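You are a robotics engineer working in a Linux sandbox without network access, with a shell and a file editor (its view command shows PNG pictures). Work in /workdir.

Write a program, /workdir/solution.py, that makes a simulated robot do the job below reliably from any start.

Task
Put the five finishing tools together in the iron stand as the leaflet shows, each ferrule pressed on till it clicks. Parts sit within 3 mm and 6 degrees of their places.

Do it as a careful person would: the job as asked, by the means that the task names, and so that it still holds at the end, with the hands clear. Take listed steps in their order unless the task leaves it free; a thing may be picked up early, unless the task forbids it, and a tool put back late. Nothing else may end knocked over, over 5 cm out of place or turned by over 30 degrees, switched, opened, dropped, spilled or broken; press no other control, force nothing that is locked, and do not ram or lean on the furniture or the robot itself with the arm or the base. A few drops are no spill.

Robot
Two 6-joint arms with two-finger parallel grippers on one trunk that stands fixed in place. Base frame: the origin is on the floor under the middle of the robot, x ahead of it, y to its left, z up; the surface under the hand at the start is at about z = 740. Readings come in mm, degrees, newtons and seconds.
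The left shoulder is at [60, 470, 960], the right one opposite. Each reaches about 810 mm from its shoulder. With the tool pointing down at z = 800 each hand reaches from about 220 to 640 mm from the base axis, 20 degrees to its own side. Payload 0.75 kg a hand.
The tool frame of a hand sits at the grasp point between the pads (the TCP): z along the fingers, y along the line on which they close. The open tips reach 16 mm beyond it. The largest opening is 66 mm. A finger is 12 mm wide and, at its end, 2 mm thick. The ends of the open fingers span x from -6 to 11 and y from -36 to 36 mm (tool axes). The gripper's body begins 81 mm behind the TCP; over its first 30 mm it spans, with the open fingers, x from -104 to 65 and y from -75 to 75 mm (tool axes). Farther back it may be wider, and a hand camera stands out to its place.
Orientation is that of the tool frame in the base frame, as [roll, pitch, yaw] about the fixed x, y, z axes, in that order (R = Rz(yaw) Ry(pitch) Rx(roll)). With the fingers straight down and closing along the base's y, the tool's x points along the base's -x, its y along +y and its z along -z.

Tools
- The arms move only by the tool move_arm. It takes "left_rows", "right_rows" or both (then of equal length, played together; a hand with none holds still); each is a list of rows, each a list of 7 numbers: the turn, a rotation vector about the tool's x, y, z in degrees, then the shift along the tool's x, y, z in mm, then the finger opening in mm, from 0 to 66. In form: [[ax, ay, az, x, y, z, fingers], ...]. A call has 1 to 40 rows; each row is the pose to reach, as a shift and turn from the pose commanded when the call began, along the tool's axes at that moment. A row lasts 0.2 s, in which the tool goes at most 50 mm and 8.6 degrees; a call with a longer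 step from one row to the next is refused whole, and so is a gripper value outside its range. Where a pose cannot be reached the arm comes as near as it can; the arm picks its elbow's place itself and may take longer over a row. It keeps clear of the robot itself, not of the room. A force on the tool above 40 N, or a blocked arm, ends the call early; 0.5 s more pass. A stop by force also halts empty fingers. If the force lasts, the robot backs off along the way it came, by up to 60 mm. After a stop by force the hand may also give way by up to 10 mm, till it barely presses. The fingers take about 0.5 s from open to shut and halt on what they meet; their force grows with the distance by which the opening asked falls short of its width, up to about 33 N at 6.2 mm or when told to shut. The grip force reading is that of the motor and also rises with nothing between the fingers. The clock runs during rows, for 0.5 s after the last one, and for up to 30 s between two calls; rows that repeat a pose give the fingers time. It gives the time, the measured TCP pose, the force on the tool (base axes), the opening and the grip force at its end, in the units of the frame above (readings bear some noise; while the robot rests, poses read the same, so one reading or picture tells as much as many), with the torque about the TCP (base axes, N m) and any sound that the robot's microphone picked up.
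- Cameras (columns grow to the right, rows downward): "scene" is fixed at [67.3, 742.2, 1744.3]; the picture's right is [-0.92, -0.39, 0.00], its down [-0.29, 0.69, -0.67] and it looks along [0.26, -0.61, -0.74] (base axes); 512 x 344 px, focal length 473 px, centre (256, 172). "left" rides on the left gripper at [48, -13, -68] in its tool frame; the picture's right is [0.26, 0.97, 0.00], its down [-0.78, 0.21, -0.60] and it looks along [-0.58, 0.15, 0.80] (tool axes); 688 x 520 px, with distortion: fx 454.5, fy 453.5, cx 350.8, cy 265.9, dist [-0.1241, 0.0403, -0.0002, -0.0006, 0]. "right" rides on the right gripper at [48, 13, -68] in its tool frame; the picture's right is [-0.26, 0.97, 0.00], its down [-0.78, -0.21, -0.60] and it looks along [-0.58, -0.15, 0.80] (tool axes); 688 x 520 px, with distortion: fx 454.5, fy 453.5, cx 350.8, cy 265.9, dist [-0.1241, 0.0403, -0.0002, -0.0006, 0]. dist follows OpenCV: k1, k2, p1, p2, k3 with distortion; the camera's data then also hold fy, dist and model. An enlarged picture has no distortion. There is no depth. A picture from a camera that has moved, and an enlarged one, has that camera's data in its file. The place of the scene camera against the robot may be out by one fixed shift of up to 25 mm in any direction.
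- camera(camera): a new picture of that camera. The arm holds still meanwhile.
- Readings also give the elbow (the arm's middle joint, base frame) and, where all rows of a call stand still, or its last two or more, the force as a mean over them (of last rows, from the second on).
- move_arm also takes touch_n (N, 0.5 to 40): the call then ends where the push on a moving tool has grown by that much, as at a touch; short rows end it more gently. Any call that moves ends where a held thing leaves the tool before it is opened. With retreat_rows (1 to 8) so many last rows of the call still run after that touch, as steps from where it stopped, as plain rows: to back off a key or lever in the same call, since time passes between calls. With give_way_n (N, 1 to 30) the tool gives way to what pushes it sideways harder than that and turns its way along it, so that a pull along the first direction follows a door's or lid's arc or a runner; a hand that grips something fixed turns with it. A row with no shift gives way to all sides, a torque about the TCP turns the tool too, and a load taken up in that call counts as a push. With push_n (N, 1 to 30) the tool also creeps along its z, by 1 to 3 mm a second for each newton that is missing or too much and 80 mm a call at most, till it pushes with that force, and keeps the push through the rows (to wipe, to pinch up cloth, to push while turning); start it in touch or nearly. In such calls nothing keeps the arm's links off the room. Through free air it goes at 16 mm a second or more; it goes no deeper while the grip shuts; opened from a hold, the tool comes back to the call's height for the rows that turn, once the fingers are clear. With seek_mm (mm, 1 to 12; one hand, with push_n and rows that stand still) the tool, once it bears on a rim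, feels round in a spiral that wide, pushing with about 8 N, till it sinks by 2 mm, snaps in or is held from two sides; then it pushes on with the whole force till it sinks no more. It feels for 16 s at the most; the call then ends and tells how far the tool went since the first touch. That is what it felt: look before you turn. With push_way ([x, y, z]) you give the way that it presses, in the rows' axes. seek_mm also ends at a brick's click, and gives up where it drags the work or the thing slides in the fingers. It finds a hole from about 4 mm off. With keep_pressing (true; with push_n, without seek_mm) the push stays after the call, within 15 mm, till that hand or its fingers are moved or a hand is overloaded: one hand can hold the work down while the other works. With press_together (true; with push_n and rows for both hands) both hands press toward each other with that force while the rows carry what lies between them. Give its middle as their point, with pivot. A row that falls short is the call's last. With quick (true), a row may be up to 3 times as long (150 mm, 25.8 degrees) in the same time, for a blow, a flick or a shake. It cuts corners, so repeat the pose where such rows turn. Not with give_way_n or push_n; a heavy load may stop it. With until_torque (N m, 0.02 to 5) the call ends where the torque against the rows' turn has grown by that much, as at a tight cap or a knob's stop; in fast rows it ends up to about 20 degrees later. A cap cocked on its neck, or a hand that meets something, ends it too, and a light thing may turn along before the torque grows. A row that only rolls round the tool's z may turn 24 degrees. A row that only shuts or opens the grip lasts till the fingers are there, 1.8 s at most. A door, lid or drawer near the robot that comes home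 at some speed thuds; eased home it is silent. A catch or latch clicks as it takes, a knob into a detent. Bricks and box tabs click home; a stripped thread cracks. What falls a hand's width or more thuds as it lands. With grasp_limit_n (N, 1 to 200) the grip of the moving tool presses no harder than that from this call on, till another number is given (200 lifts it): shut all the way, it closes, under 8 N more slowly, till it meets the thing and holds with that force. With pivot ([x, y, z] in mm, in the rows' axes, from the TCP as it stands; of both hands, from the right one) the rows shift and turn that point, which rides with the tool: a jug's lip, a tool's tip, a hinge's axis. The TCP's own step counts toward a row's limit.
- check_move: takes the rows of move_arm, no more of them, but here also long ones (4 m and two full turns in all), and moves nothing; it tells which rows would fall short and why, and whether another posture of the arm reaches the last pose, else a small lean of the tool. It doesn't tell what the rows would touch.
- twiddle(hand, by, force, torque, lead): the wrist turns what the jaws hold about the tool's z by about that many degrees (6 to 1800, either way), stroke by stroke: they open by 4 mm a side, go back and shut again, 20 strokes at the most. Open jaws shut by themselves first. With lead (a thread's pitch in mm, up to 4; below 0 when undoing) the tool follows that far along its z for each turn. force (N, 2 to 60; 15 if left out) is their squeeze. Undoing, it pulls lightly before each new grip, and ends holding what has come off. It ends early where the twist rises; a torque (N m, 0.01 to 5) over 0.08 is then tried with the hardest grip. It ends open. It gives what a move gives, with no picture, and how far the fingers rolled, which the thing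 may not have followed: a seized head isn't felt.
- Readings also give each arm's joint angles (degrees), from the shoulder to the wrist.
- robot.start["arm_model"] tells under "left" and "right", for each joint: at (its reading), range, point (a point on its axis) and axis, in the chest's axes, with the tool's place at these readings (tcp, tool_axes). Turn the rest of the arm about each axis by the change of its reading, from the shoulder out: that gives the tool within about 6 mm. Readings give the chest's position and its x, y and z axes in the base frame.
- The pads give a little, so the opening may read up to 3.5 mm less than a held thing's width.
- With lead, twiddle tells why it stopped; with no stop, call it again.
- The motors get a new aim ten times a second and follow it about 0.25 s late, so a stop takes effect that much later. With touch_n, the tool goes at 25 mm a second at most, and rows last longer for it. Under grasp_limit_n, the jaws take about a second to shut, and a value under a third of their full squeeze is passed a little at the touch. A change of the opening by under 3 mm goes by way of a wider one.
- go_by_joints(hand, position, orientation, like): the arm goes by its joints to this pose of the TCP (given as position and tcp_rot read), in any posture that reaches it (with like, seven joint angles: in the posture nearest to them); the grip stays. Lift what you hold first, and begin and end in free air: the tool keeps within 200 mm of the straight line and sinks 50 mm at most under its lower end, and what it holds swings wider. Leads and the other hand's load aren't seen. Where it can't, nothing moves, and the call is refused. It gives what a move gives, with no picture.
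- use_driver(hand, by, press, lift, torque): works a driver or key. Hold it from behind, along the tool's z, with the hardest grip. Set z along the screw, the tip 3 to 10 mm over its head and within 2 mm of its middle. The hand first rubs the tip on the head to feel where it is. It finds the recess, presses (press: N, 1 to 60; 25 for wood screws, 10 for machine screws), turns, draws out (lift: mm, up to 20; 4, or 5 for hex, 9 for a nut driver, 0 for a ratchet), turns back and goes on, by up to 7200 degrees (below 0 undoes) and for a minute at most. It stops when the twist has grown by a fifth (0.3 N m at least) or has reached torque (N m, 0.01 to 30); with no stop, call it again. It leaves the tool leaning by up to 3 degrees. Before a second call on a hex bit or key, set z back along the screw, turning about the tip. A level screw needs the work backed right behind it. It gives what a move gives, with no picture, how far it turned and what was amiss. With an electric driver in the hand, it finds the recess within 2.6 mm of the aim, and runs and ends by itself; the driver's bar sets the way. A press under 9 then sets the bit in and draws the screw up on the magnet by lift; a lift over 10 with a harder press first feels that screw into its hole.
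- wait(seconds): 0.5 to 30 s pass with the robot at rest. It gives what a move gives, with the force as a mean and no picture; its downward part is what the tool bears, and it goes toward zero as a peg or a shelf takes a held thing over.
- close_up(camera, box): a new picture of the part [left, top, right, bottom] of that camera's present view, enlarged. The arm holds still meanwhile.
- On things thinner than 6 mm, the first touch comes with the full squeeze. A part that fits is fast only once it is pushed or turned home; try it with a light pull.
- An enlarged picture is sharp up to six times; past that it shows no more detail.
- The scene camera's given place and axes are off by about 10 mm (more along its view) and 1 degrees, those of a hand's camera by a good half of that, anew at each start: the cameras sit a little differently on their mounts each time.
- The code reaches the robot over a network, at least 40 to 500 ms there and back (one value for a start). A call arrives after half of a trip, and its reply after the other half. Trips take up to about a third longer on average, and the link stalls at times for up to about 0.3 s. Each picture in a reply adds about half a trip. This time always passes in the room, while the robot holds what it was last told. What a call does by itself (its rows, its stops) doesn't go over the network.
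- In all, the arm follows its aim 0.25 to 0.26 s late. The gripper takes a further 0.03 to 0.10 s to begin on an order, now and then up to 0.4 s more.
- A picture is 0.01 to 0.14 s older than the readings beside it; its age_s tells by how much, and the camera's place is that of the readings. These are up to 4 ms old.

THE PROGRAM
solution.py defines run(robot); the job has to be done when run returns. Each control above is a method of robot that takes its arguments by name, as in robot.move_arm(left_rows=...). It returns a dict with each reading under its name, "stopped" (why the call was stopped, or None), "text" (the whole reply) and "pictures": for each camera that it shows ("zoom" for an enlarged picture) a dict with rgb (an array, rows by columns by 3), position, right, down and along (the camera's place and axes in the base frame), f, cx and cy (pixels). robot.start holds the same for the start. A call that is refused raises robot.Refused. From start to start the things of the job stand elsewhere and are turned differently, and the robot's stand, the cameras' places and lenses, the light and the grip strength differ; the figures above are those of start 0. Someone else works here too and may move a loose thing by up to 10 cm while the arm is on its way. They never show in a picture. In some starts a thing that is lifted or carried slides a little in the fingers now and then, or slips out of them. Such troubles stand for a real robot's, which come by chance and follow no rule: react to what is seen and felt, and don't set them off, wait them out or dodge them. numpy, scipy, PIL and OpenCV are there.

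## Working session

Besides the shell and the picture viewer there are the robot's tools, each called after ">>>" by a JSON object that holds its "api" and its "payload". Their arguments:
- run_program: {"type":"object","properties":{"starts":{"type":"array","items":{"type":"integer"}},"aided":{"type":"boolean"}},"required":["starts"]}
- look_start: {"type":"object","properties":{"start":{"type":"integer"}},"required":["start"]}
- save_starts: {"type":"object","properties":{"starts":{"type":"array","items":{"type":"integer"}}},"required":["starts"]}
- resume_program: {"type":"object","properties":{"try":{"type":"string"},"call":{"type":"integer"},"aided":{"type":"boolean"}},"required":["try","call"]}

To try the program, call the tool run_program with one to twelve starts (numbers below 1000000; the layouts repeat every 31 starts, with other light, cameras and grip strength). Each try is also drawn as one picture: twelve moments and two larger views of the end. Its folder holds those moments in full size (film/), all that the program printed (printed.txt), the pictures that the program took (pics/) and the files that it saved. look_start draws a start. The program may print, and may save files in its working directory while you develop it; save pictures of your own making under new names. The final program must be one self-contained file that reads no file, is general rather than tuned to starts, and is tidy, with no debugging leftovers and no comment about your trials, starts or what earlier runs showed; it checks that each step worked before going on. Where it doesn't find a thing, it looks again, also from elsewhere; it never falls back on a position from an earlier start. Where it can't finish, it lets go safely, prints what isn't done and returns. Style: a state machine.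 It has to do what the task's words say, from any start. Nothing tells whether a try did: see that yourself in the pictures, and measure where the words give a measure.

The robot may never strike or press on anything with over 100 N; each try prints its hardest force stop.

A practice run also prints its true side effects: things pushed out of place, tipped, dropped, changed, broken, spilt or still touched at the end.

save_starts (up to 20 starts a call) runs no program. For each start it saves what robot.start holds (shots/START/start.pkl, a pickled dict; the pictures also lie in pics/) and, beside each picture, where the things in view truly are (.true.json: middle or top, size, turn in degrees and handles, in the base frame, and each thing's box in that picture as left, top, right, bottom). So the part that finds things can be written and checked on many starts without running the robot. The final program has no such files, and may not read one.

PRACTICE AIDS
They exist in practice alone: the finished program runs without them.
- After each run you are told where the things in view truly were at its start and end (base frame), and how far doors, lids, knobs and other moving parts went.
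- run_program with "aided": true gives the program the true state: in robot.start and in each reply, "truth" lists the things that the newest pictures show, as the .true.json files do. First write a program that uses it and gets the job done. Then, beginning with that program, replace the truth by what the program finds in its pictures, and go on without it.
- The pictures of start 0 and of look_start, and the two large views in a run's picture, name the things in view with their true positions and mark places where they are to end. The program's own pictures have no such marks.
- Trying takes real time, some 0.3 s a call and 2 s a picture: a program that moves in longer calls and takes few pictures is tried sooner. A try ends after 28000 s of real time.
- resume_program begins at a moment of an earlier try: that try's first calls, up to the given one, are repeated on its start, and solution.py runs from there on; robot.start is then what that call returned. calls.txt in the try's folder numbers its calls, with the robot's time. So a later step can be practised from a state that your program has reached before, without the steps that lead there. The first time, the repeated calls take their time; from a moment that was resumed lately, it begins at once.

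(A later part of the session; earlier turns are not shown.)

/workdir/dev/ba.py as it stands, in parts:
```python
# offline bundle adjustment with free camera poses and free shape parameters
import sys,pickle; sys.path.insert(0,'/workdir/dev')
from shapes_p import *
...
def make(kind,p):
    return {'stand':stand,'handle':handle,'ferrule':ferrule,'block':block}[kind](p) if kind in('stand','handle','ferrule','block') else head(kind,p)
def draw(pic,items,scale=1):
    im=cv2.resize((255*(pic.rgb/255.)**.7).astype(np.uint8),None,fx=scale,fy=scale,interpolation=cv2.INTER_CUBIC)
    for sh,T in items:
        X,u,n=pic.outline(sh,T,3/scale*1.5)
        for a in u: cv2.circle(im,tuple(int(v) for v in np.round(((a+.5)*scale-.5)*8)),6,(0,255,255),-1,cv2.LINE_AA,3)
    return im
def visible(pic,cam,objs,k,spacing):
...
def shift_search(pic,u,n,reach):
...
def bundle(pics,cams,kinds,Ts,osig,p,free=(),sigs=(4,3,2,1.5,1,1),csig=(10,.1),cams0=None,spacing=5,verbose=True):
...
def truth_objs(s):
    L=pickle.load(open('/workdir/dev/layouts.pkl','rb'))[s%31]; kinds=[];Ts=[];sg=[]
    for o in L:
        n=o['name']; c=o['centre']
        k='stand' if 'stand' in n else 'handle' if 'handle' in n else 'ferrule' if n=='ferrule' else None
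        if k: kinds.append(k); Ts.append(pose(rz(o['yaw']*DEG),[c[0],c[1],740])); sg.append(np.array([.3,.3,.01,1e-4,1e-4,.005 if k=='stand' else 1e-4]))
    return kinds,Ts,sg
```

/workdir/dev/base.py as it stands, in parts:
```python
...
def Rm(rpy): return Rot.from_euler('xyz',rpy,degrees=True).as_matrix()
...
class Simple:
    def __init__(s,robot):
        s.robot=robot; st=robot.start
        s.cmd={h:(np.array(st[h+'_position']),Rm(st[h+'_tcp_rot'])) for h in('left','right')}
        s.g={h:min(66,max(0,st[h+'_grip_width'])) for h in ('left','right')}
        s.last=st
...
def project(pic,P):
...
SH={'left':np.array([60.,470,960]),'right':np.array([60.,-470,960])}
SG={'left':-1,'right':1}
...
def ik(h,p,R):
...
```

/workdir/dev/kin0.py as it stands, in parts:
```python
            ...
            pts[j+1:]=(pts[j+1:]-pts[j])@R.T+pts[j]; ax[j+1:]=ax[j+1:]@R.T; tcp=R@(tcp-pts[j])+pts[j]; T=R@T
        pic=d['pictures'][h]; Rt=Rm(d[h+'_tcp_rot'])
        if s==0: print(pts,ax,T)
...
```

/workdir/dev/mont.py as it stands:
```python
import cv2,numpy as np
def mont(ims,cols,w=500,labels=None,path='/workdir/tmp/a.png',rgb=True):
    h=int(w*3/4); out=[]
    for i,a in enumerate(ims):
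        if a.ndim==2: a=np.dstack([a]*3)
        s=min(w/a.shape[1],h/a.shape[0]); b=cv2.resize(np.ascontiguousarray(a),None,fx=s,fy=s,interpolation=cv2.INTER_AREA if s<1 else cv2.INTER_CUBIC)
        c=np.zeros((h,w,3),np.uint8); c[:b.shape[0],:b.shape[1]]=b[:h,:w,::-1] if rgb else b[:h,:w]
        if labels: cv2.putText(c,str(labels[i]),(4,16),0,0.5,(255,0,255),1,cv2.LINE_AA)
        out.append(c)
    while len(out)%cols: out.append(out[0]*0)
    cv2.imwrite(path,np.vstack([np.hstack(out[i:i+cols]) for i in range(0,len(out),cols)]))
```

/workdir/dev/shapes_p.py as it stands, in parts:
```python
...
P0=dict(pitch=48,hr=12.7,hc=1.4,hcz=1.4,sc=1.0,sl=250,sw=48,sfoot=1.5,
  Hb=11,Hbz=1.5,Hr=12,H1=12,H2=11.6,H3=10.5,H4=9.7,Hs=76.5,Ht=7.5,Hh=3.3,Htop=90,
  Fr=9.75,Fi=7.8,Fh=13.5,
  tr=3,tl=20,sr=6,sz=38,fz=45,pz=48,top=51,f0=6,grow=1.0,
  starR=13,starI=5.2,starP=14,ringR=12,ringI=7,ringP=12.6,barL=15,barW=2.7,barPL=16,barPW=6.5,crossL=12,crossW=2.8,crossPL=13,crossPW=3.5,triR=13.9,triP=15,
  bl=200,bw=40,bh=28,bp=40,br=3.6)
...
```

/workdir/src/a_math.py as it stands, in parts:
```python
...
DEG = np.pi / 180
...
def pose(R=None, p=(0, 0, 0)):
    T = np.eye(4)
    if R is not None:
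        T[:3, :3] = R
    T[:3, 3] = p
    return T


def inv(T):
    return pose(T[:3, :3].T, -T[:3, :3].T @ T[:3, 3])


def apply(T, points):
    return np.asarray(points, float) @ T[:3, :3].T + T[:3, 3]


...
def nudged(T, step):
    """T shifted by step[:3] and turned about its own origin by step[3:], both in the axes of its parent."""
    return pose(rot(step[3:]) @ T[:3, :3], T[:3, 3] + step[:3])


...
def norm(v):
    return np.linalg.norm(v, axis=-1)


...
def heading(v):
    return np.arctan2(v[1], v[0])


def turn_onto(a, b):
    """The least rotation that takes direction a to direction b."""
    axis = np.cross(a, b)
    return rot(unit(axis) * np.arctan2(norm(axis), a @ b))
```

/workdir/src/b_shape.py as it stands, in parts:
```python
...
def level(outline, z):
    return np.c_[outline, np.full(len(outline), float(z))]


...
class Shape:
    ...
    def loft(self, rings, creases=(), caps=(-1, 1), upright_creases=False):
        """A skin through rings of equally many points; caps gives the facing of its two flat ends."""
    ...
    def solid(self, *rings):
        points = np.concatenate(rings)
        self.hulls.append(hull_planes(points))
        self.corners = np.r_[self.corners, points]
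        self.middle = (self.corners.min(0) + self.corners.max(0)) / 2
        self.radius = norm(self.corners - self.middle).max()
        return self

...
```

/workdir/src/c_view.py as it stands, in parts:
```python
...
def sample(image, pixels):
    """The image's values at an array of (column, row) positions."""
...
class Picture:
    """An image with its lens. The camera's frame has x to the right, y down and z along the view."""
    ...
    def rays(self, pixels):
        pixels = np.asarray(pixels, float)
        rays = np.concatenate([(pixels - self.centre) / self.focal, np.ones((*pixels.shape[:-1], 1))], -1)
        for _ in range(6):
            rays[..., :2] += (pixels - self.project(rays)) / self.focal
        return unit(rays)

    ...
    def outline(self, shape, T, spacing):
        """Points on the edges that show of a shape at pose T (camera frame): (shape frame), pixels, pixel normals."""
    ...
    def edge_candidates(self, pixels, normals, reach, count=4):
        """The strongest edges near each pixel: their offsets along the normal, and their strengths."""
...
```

View /workdir/tmp/a.png

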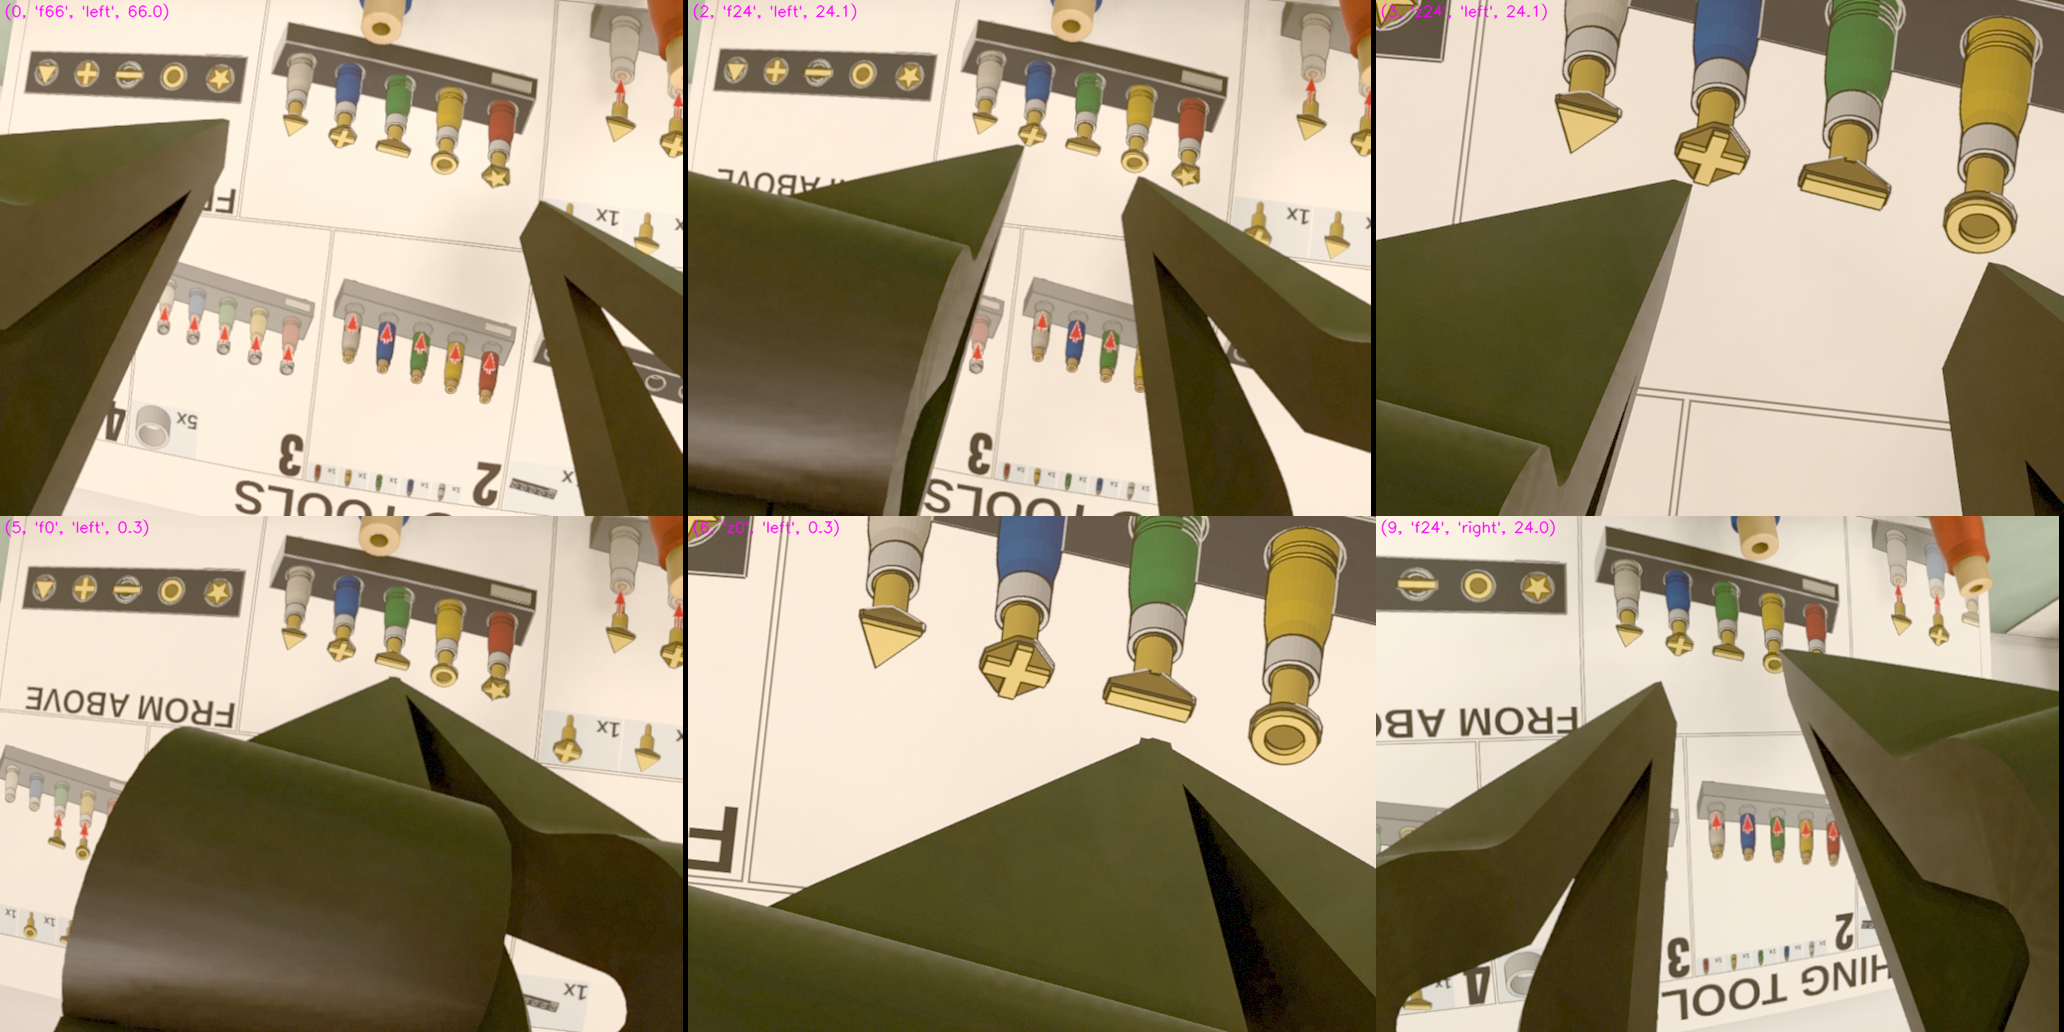

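```bash
cd /workdir; cat > dev/cal0.py <<'EOF'
# true tool and camera poses for start 0, from the offline calibration
import sys; sys.path.insert(0,'/workdir/dev')
from ba import *
import base as B
def fkc(h,q,c):
    s=B.SG[h]; q=(np.array(q)+c[:6])*DEG
    T=pose(rot([c[9]*DEG,c[10]*DEG,0])@rz(s*q[0])@ry(q[1]),B.SH[h]+c[6:9])@pose(ry(q[2]),[59.55,0,300])
    return T@pose(rz(s*q[3])@ry(q[4])@rz(s*q[5]),[0,0,300])@pose(None,[0,0,199.73])
def camc(h,q,M,c): return fkc(h,q,c)@nudged(M,np.r_[c[11:14],c[14:17]*DEG])
def solve(h,D):
    from scipy.optimize import least_squares
    M=inv(D[0]['tcp'])@D[0]['given']; qs=[B.ik(h,d['tcp'][:3,3],d['tcp'][:3,:3]) for d in D]
    Ms=np.array([gap(M,inv(d['tcp'])@d['given']) for d in D]); M=nudged(M,Ms.mean(0))
    sg=np.array([1,1,1,3,3,3,5,5,1,.5,.5,6,6,6,.5,.5,.5])
    f=lambda c: np.r_[np.concatenate([gap(camc(h,q,M,c),d['cam'])*np.repeat([1/.3,1/(.06*DEG)],3) for q,d in zip(qs,D)]),c/sg]
    return M,least_squares(f,np.zeros(17),loss='soft_l1').x
import os
if not os.path.exists('/workdir/tmp/cal0.pkl'):
    data=pickle.load(open('/workdir/tmp/cal006.pkl','rb'))
    pickle.dump({k:solve(k[1],D) for k,D in data.items()},open('/workdir/tmp/cal0.pkl','wb'))
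CAL=pickle.load(open('/workdir/tmp/cal0.pkl','rb'))
def tool_true(r,h,s=0): return fkc(h,B.ik(h,r[h+'_position'],B.Rm(r[h+'_tcp_rot'])),CAL[s,h][1])
def mount_true(h,s=0): M,c=CAL[s,h]; return nudged(M,np.r_[c[11:14],c[14:17]*DEG])
def cam_true(pic,h,s=0):
    T=pic.given@inv(CAL[s,h][0]); return fkc(h,B.ik(h,T[:3,3],T[:3,:3]),CAL[s,h][1])@mount_true(h,s)
EOF
cat > tmp/t.py <<'EOF'
import sys; sys.path.insert(0,'/workdir/dev')
from cal0 import *
for k in CAL: print(k,CAL[k][1],CAL[k][0][:3,3])
o=pickle.load(open('runs/007_start0/out.pkl','rb'))
ims=[]
for t,h,r,c in o:
    if t[0]!='G' : continue
    pic=Picture(c['pictures']['zoom']); cam=cam_true(pic,'left'); T=tool_true(r,'right')
    if t not in('G0','G90','G-90'): continue
    a,z=np.meshgrid(np.arange(-130,130,.4),np.arange(-260,40,.4))
    P=np.stack([a,0*a+(0 if t!='G0' else 0),z],-1) if t=='G0' else np.stack([0*a,a,z],-1)
    im=sample((255*(pic.rgb/255.)**.5).astype(np.uint8),pic.project(apply(inv(cam)@T,P)))
    print(t,(inv(T)@cam)[:3,3])
    for v in range(-120,130,20):
        x=int((v+130)/.4); cv2.line(im,(x,0),(x,750),(0,0,255) if v else (255,0,0),1); cv2.putText(im,str(v),(x,740),0,.4,(0,0,255))
    for v in range(-240,40,20):
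        y=int((v+260)/.4); cv2.line(im,(0,y),(650,y),(0,0,255) if v else (255,0,0),1); cv2.putText(im,str(v),(0,y),0,.4,(0,0,255))
    ims.append(im)
cv2.imwrite('tmp/a.png',np.hstack(ims)[:,:,::-1])
EOF
python3 tmp/t.py
```

```text
(0, 'left') [ 0.54  0.35  0.25 -0.69  1.68  1.05  8.35 -0.06  0.88 -0.25 -0.43 -6.63 -5.69  0.88  0.01  0.14  0.  ] [ 48.15 -13.1  -68.31]
(0, 'right') [ 0.07  0.41 -0.12 -1.03 -1.33 -5.56 -6.24  2.71  0.54 -0.05 -0.28 -5.93 -3.32  1.12 -0.17 -0.54 -0.06] [ 48.26  12.76 -68.13]
(7, 'left') [ -1.24   0.31   0.41   3.68   1.24   2.85   5.29   2.83  -0.05  -0.19  -0.7   -0.72 -13.53  -0.59   0.33  -0.58  -0.02] [ 46.81 -11.78 -68.19]
(7, 'right') [ 0.4  -0.13  0.54 -1.12 -1.51  2.71 -2.35  1.74  0.1  -0.38 -0.28  3.39  3.71 -8.62 -0.38  0.16  0.04] [ 46.58  12.45 -67.91]
(18, 'left') [ 0.71  0.62 -0.04 -2.25  0.7  -2.67  2.79 -1.51 -0.51  0.02 -0.55  3.06 -0.    2.68  0.54  0.4   0.05] [ 46.32 -12.31 -68.03]
(18, 'right') [-0.24 -0.17 -0.31  0.64  0.38 -0.07 -0.22 -0.21  0.1  -0.3   0.14 -5.98 -1.96  3.74 -0.15  0.14  0.  ] [ 46.77  11.86 -67.87]
G-90 [-381.07    9.48  -91.3 ]
G0 [  3.35 379.51 -91.65]
G90 [379.04  -4.8  -92.21]
```

View /workdir/tmp/a.png

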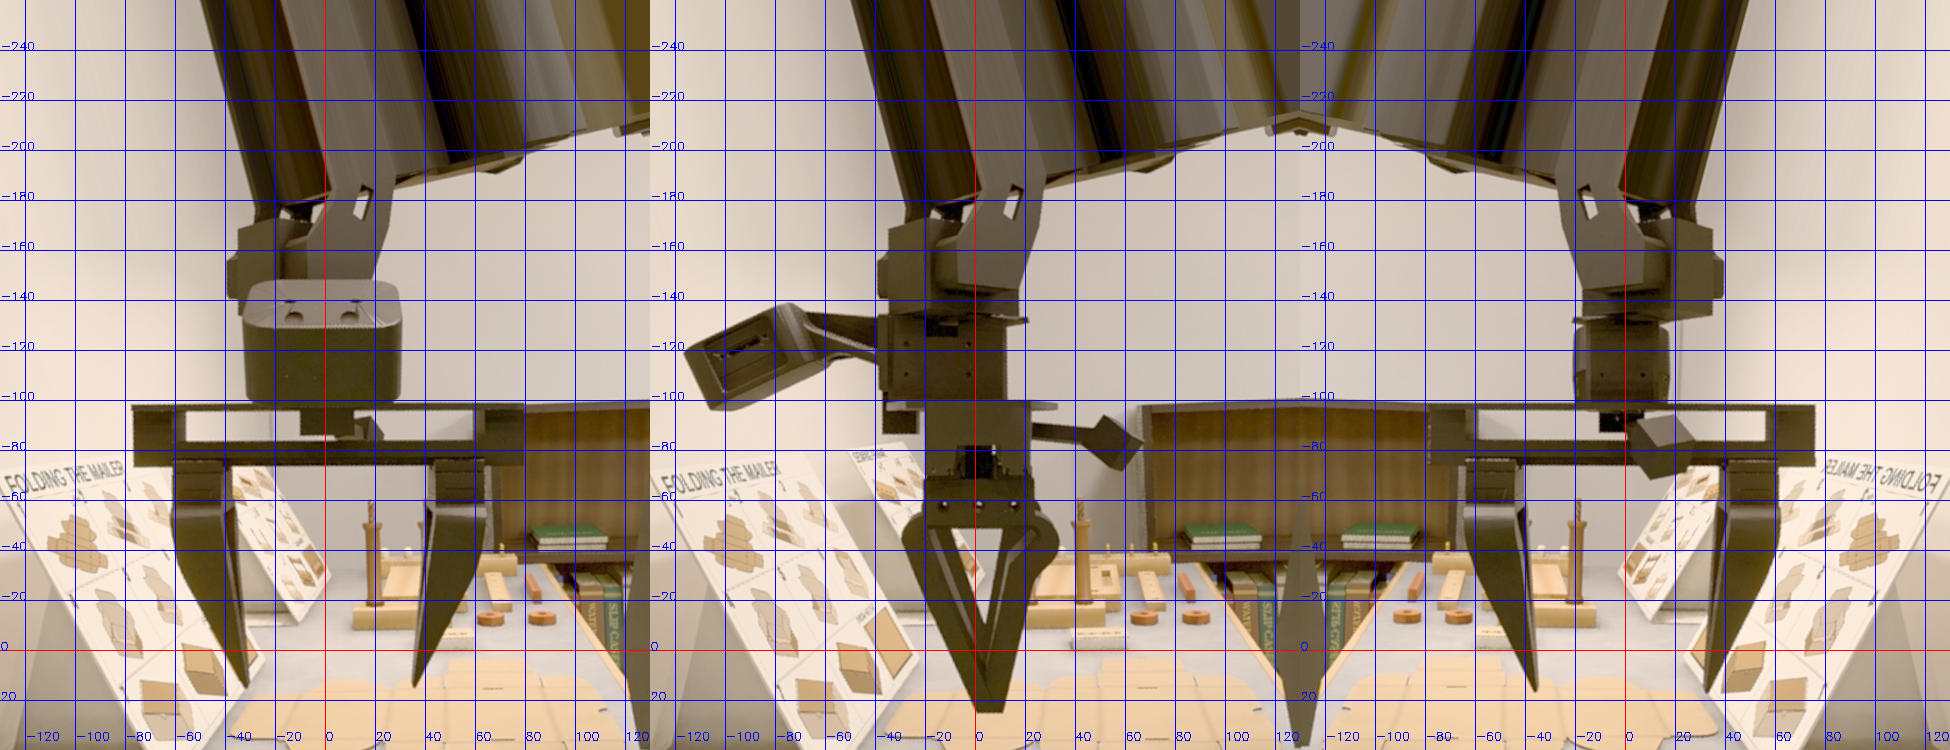

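```bash
cd /workdir; cat >> dev/shapes_p.py <<'EOF'
P0.update(pitch=50,bl=174,bw=44,bh=27,bp=35.5,br=3.4,hr=12.25,hc=1.25,sfoot=2.8,Hb=10.5,Hr=11.75,H1=11.75,H2=11.3,H3=10.3,H4=9.85,Ht=7.5,Hh=3.15,
  gxa=-2.5,gxb=7.5,gzt=16,gy0=0.3,gt0=1.5,gxc=-24,gxd=28,gy1=5.5,gy2=26.5)
def finger(p,side=1):
    sec=lambda xa,xb,ya,yb,z: level(np.array([[xb,ya],[xb,yb],[xa,yb],[xa,ya]]) if side>0 else np.array([[xb,-yb],[xb,-ya],[xa,-ya],[xa,-yb]]),z)
    f=(p['gzt']+22)/(p['gzt']+35); mix=lambda a,b:a+(b-a)*f
    rings=[sec(mix(p['gxa'],p['gxc']),mix(p['gxb'],p['gxd']),mix(p['gy0'],p['gy1']),mix(p['gy0']+p['gt0'],p['gy2']),-22),sec(p['gxa'],p['gxb'],p['gy0'],p['gy0']+p['gt0'],p['gzt'])]
    s=Shape().loft(rings).solid(*rings); s.edges=s.edges[np.maximum(s.edges[:,2],s.edges[:,5])>-21.9]
    return s
EOF
cat > tmp/t.py <<'EOF'
import sys; sys.path.insert(0,'/workdir/dev')
from cal0 import *
from scipy.optimize import least_squares
o=pickle.load(open('runs/007_start0/out.pkl','rb'))
V=[(Picture(list(c['pictures'].values())[0]),h,0,r[h+'_grip_width']) for t,h,r,c in o if t[0]!='G' and r[h+'_grip_width']>20]
for s in (7,18):
    out,_=pickle.load(open(f'runs/006_start{s}/out.pkl','rb'))
    for i in (0,12,25,30): t,h,r,c=out[i]; V.append((Picture(c['pictures'][h]),h,s,r[h+'_grip_width']))
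del out,o
keys=[k for k in P0 if k[0]=='g' and k!='grow']; mk=sorted({(s,h) for _,h,s,_ in V})
x=np.r_[[P0[k] for k in keys],1,np.zeros(6*len(mk))]; x0=x.copy()
def unpack(x): return dict(zip(keys,x)),x[len(keys)],{k:nudged(mount_true(k[1],k[0]),x[len(keys)+1+6*i:][:6]*np.repeat([1,DEG],3)) for i,k in enumerate(mk)}
for sig in (8,6,4,3,2,1.5,1,1):
    p,gain,M=unpack(x); meas=[]
    for pic,h,s,w in V:
        for side in(1,-1):
            sh=finger(p,side); T=inv(M[s,h])@pose(None,[0,side*w*gain/2,0]); X,u,n=pic.outline(sh,T,5)
            # dark inside, light outside
            off,st=pic.edge_candidates(u,n,int(3*sig+3)); 
            ins=sample(pic.rgb,u[:,None]+(off-3)[...,None]*n[:,None]).max(-1).astype(float); outs=sample(pic.rgb,u[:,None]+(off+3)[...,None]*n[:,None]).max(-1).astype(float)
            st=st*(ins<75)*(outs>130); b=(np.log(st+1e-3)-off**2/(8*sig**2)).argmax(1); r=off[np.arange(len(b)),b]; ok=st[np.arange(len(b)),b]>5
            e=sh.edges; d=e[:,3:6]-e[:,:3]; t=np.clip(((X[:,None]-e[:,:3])*d).sum(2)/(d*d).sum(1),0,1); j=norm(e[:,:3]+t[...,None]*d-X[:,None]).argmin(1); t=t[np.arange(len(X)),j][:,None]
            meas.append((pic,h,s,w,side,j[ok],t[ok],(u+r[:,None]*n)[ok],n[ok]))
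    def f(x):
        p,gain,M=unpack(x); E={sd:finger(p,sd).edges for sd in(1,-1)}; R=[]
        for pic,h,s,w,side,j,t,u,n in meas:
            e=E[side][j]; X=e[:,:3]*(1-t)+e[:,3:6]*t+[0,side*w*gain/2,0]
            R.append(((pic.project(apply(inv(M[s,h]),X))-u)*n).sum(1)/sig)
        return np.r_[np.concatenate(R),(x-x0)/np.r_[np.full(len(keys),5),.03,np.tile([.25,.25,.25,.08,.08,.08],len(mk))]]
    sol=least_squares(f,x,loss='cauchy',max_nfev=6,diff_step=None); x=sol.x
print(dict(zip(keys,np.round(x,2).tolist())),x[len(keys)],np.median(abs(sol.fun)))
for i,k in enumerate(mk): print(k,x[len(keys)+1+6*i:][:6])
p,gain,M=unpack(x)
mont([draw(pic,[(finger(p,sd),inv(M[s,h])@pose(None,[0,sd*w*gain/2,0])) for sd in(1,-1)]) for pic,h,s,w in [V[i] for i in(0,3,7,8,11,14)]],3,600)
EOF
time OMP_NUM_THREADS=1 python3 tmp/t.py
```

```text
{'gxa': -1.08, 'gxb': 8.77, 'gzt': 15.82, 'gy0': -0.11, 'gt0': 1.85, 'gxc': -19.4, 'gxd': 18.76, 'gy1': 5.0, 'gy2': 24.49} 0.9977588222546114 0.12963572823950978
(0, 'left') [ 0.09  0.36 -0.14 -0.06  0.   -0.02]
(0, 'right') [-0.14  0.21  0.01  0.03  0.03  0.4 ]
(7, 'left') [ 0.19 -0.29 -0.13  0.02 -0.02 -0.54]
(7, 'right') [-0.06 -0.17  1.76  0.21  0.03 -0.47]
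(18, 'left') [-0.03  0.    1.13 -0.05 -0.01 -0.38]
(18, 'right') [-0.02  0.02  0.4   0.11 -0.02  0.19]
real	0m30.180s
user	0m28.728s
sys	0m0.691s
```

View /workdir/tmp/a.png

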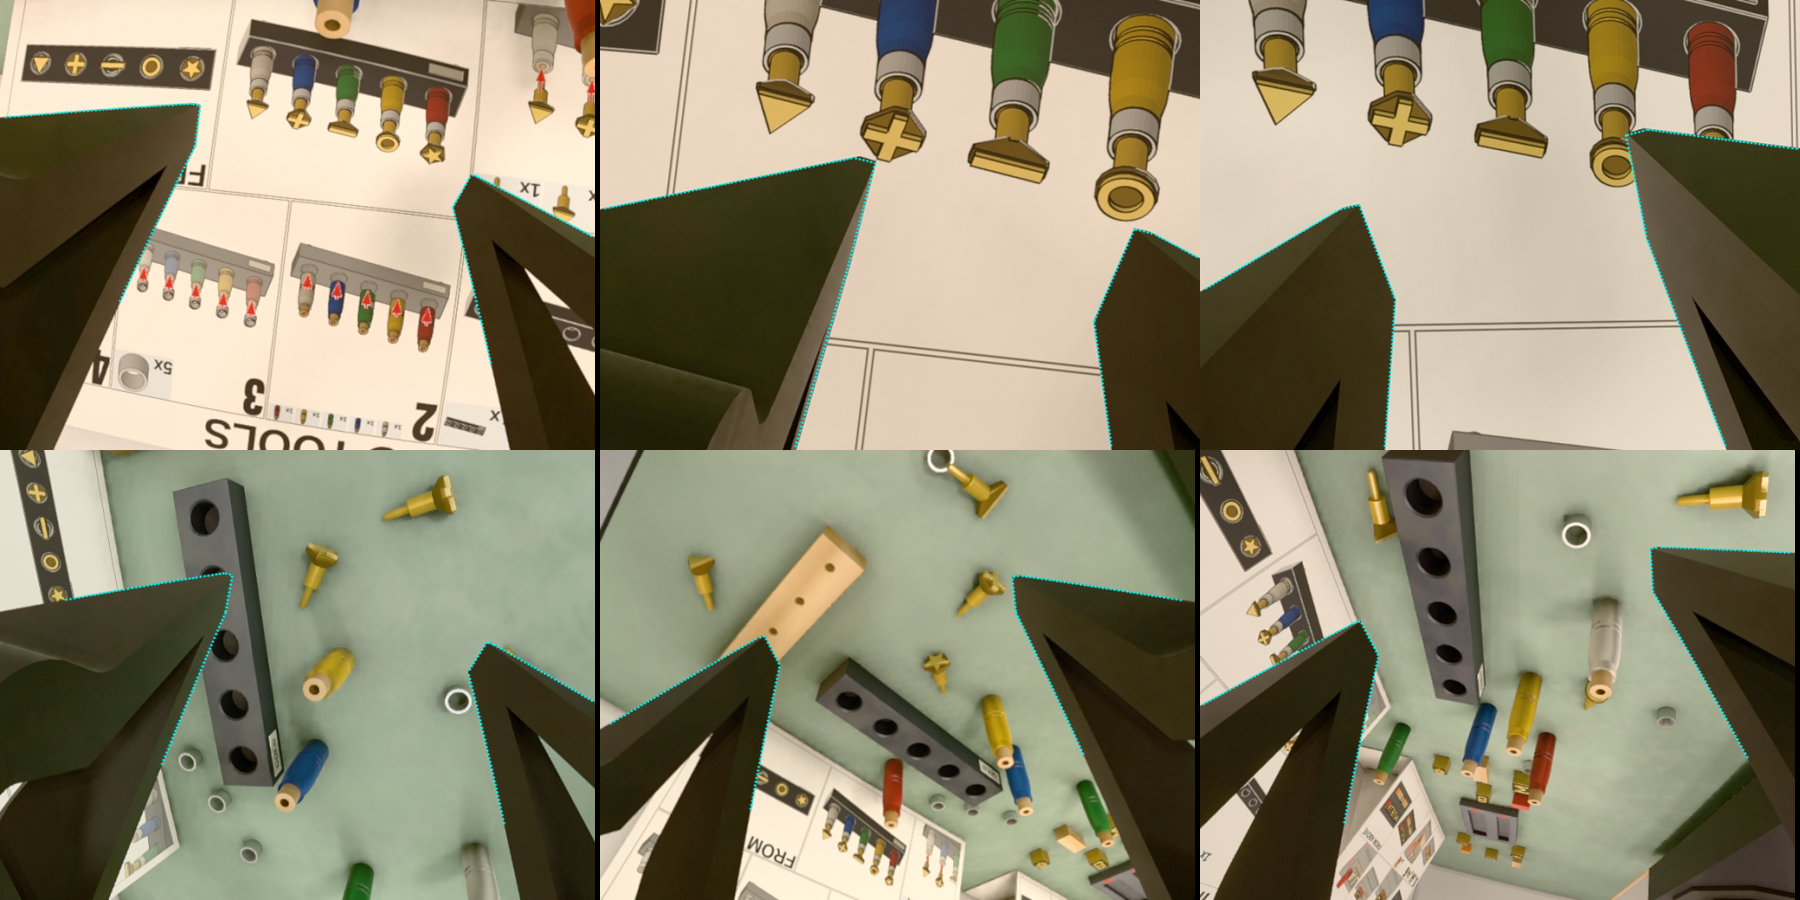

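```bash
cd /workdir
cat > tmp/t.py <<'EOF'
import sys; sys.path.insert(0,'/workdir/dev')
from cal0 import *
o=pickle.load(open('runs/005_start0/out.pkl','rb'))
P=lambda i:(Picture(o[i][3]['pictures']['zoom']),o[i][1])
L={a['name'].split()[0]:a for a in pickle.load(open('dev/layouts.pkl','rb'))[0]}
p=dict(P0); ims=[]; allp=[];allc=[];kinds=[];Ts=[]
for kind,idx,per in (('ring',(1,5),30),('cross',(2,6),90),('star',(16,20),72),('bar',(17,21),180),('triangle',(18,22),120)):
    pics=[P(i)[0] for i in idx]; cams=[cam_true(*P(i)) for i in idx]; sh=make(kind,p); a=L[kind]
    for q,i in zip(pics,idx): q.mask=cv2.dilate((q.rgb.max(2)<60).astype(np.uint8),np.ones((15,15))).astype(np.float32)*(kind=='triangle')
    # azimuth from the colour blob
    q=pics[1]; hsv=cv2.cvtColor(q.rgb,cv2.COLOR_RGB2HSV); m=(hsv[...,1]>150)&(hsv[...,2]>90); n,lab,st,ce=cv2.connectedComponentsWithStats(m.astype(np.uint8)); k=1+st[1:,4].argmax()
    yx=np.argwhere(lab==k)[::20]; r=q.rays(yx[:,::-1])@cams[1][:3,:3].T; W=cams[1][:3,3]+r*((750-cams[1][2,3])/r[:,2:]); W=W[:,:2]-W[:,:2].mean(0)
    v=np.linalg.svd(W,full_matrices=False)[2][0]; v*=-np.sign(((W@v)**3).mean())
    best=None
    for az in heading(v)+np.array([-8,-4,0,4,8])*DEG:
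        for roll in {'ring':[0],'cross':[0],'star':[90],'bar':[90],'triangle':[90]}[kind]:
            R=rz(az)@ry(a['tilt']*DEG)@rz(roll*DEG); T=pose(R); T[:3,3]=np.array(a['centre'])-R[:,2]*25.5; T[2,3]+=740-apply(T,sh.corners)[:,2].min()
            sc=0;cs=[]
            for q,c in zip(pics,cams):
                X,u,nn=visible(q,c,[(sh,T)],0,8); d,s=shift_search(q,u,nn,40); sc+=s; mm=u.mean(0); cs.append(c@pose(turn_onto(q.rays(mm+d),q.rays(mm))))
            if best is None or sc>best[0]: best=(sc,T,cs)
    sc,T,cs=best
    cs,T2,_,st,C=bundle(pics,cs,[kind],[T],[np.array([1,1,1,.05,.05,.05])],p,csig=(1,.001),sigs=(4,3,2,2),spacing=6)
    allp+=pics;allc+=cs;kinds.append(kind);Ts.append(T2[0])
pickle.dump((allc,Ts),open('tmp/heads0.pkl','wb'))
free='tr tl sr sz fz pz top f0 starR starI starP ringR ringI ringP barL barW barPL barPW crossL crossW crossPL crossPW triR triP barB barBW triB'.split(); p.update(barB=5,barBW=5,triB=7)
allc,Ts,p,st,C=bundle(allp,allc,kinds,Ts,[np.array([1,1,1,.05,.05,.05])]*5,p,free=free,csig=(.7,.001),sigs=(3,3,2,2,1.5,1.5,1),spacing=6)
print(st.T)
for k,T in zip(kinds,Ts): print(k,np.arccos(T[2,2])/DEG,apply(T,make(k,p).corners)[:,2].min(),np.arctan2(-T[2,1],-T[2,0])/DEG)
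ims=[]
for i,(q,c) in enumerate(zip(allp,allc)):
    T=inv(c)@Ts[i//2]; im=draw(q,[(make(kinds[i//2],p),T)]); x,y=q.project(apply(T,[0,0,28])).astype(int); x=np.clip(x,230,688-230); y=np.clip(y,200,516-200)
    ims.append(im[y-200:y+200,x-230:x+230])
mont(ims,4,500)
EOF
time OMP_NUM_THREADS=1 python3 tmp/t.py
```

```text
{'tr': (2.94, 0.01), 'tl': (20.4, 0.05), 'sr': (6.44, 0.01), 'sz': (38.53, 0.08), 'fz': (45.37, 0.09), 'pz': (48.4, 0.09), 'top': (51.31, 0.1), 'f0': (6.63, 0.04), 'starR': (12.88, 0.04), 'starI': (5.54, 0.03), 'starP': (14.03, 0.04), 'ringR': (11.52, 0.05), 'ringI': (7.0, 2.0), 'ringP': (12.44, 0.05), 'barL': (14.82, 0.07), 'barW': (3.29, 0.14), 'barPL': (16.11, 0.06), 'barPW': (3.47, 0.14), 'crossL': (11.94, 0.04), 'crossW': (3.04, 0.02), 'crossPL': (13.02, 0.04), 'crossPW': (3.31, 0.05), 'triR': (14.33, 0.11), 'triP': (14.78, 0.11), 'barB': (5.82, 0.12), 'barBW': (3.53, 0.27), 'triB': (7.84, 0.13)}
[[ 0.67  0.72  0.63  0.62  0.64  0.66  0.7   0.75  0.74  0.54]
 [ 0.4   0.37  0.42  0.46  0.41  0.42  0.38  0.33  0.33  0.46]]
ring 77.71234210408159 740.7808514457884 0.7775013511560768
cross 76.58934593276994 741.2230954162717 -0.14745943630539923
star 78.39516420494645 741.158054827891 -89.1380884727252
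bar 89.75378097587503 740.1683261768575 -89.7245628047077
triangle 86.95691240118761 740.1622210412208 -90.05161186638726
real	1m21.752s
user	1m16.667s
sys	0m3.661s
```

View /workdir/tmp/a.png

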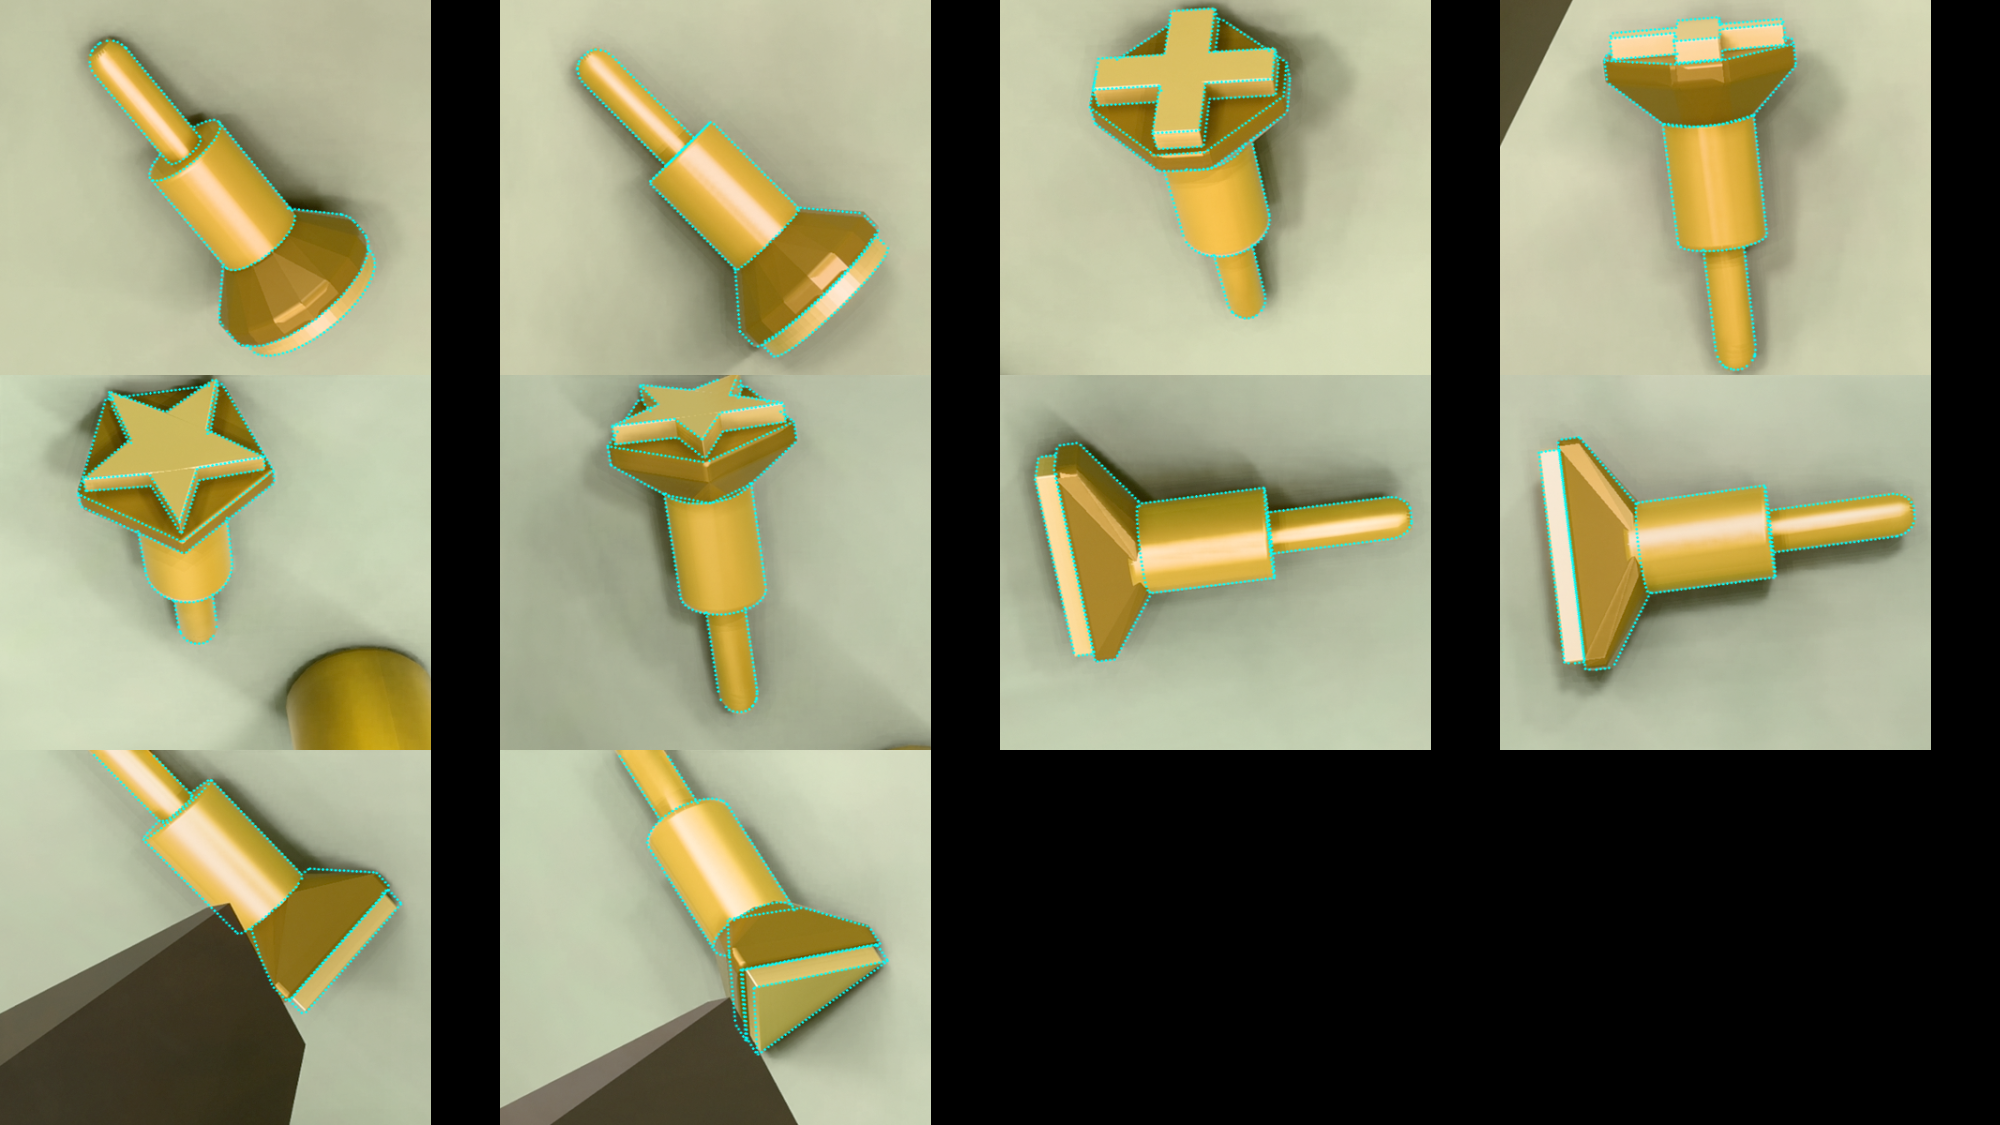

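```bash
cd /workdir; cat > tmp/t.py <<'EOF'
import sys; sys.path.insert(0,'/workdir/dev')
from cal0 import *
o=pickle.load(open('runs/005_start0/out.pkl','rb'))
idx=(3,7,9,10,11,13,14,16)
pics=[Picture(o[i][3]['pictures']['zoom']) for i in idx]; cams=[cam_true(q,o[i][1]) for q,i in zip(pics,idx)]
res=pickle.load(open('tmp/ba006.pkl','rb'))[0]; kinds,Ts,sg=truth_objs(0); Ts=res[1][:len(kinds)]
p=dict(P0,Fr=9.7,Fi=7.8); sh={k:make(k,p) for k in set(kinds)}; objs=[(sh[k],T) for k,T in zip(kinds,Ts)]
for i,(q,c) in enumerate(zip(pics,cams)):
    v=[visible(q,c,objs,k,8) for k in range(len(objs))]; u=np.concatenate([a[1] for a in v]); n=np.concatenate([a[2] for a in v]); d,s=shift_search(q,u,n,25); m=u.mean(0); cams[i]=c@pose(turn_onto(q.rays(m+d),q.rays(m)))
free=[k for k in p if k[0] in'HF' or k in('hr','hc','hcz','sc')]
cams,Ts,p,st,C=bundle(pics,cams,kinds,Ts,sg,p,free=free,csig=(.4,.001),sigs=(3,3,2,2,1.5,1.5,1,1),spacing=6)
print(st.T); sh={k:make(k,p) for k in set(kinds)}
mont([draw(q,[(sh[k],inv(c)@T) for k,T in zip(kinds,Ts)]) for q,c in list(zip(pics,cams))[:6]],3,660)
EOF
time OMP_NUM_THREADS=1 python3 tmp/t.py
```

```text
{'hr': (12.4, 0.01), 'hc': (0.94, 0.09), 'hcz': (1.25, 0.05), 'sc': (0.61, 0.05), 'Hb': (10.88, 0.2), 'Hbz': (0.76, 0.16), 'Hr': (11.82, 0.02), 'H1': (11.79, 0.09), 'H2': (11.32, 0.09), 'H3': (10.24, 0.28), 'H4': (9.92, 0.02), 'Hs': (76.6, 0.11), 'Ht': (7.51, 0.02), 'Hh': (3.37, 0.01), 'Htop': (90.11, 0.1), 'Fr': (9.84, 0.01), 'Fi': (7.73, 0.01), 'Fh': (13.52, 0.03)}
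[[ 0.83  0.81  0.87  0.89  0.81  0.77  0.88  0.5 ]
 [ 0.26  0.28  0.23  0.21  0.29  0.32  0.21  0.55]]
real	0m35.305s
user	0m34.001s
sys	0m0.903s
```

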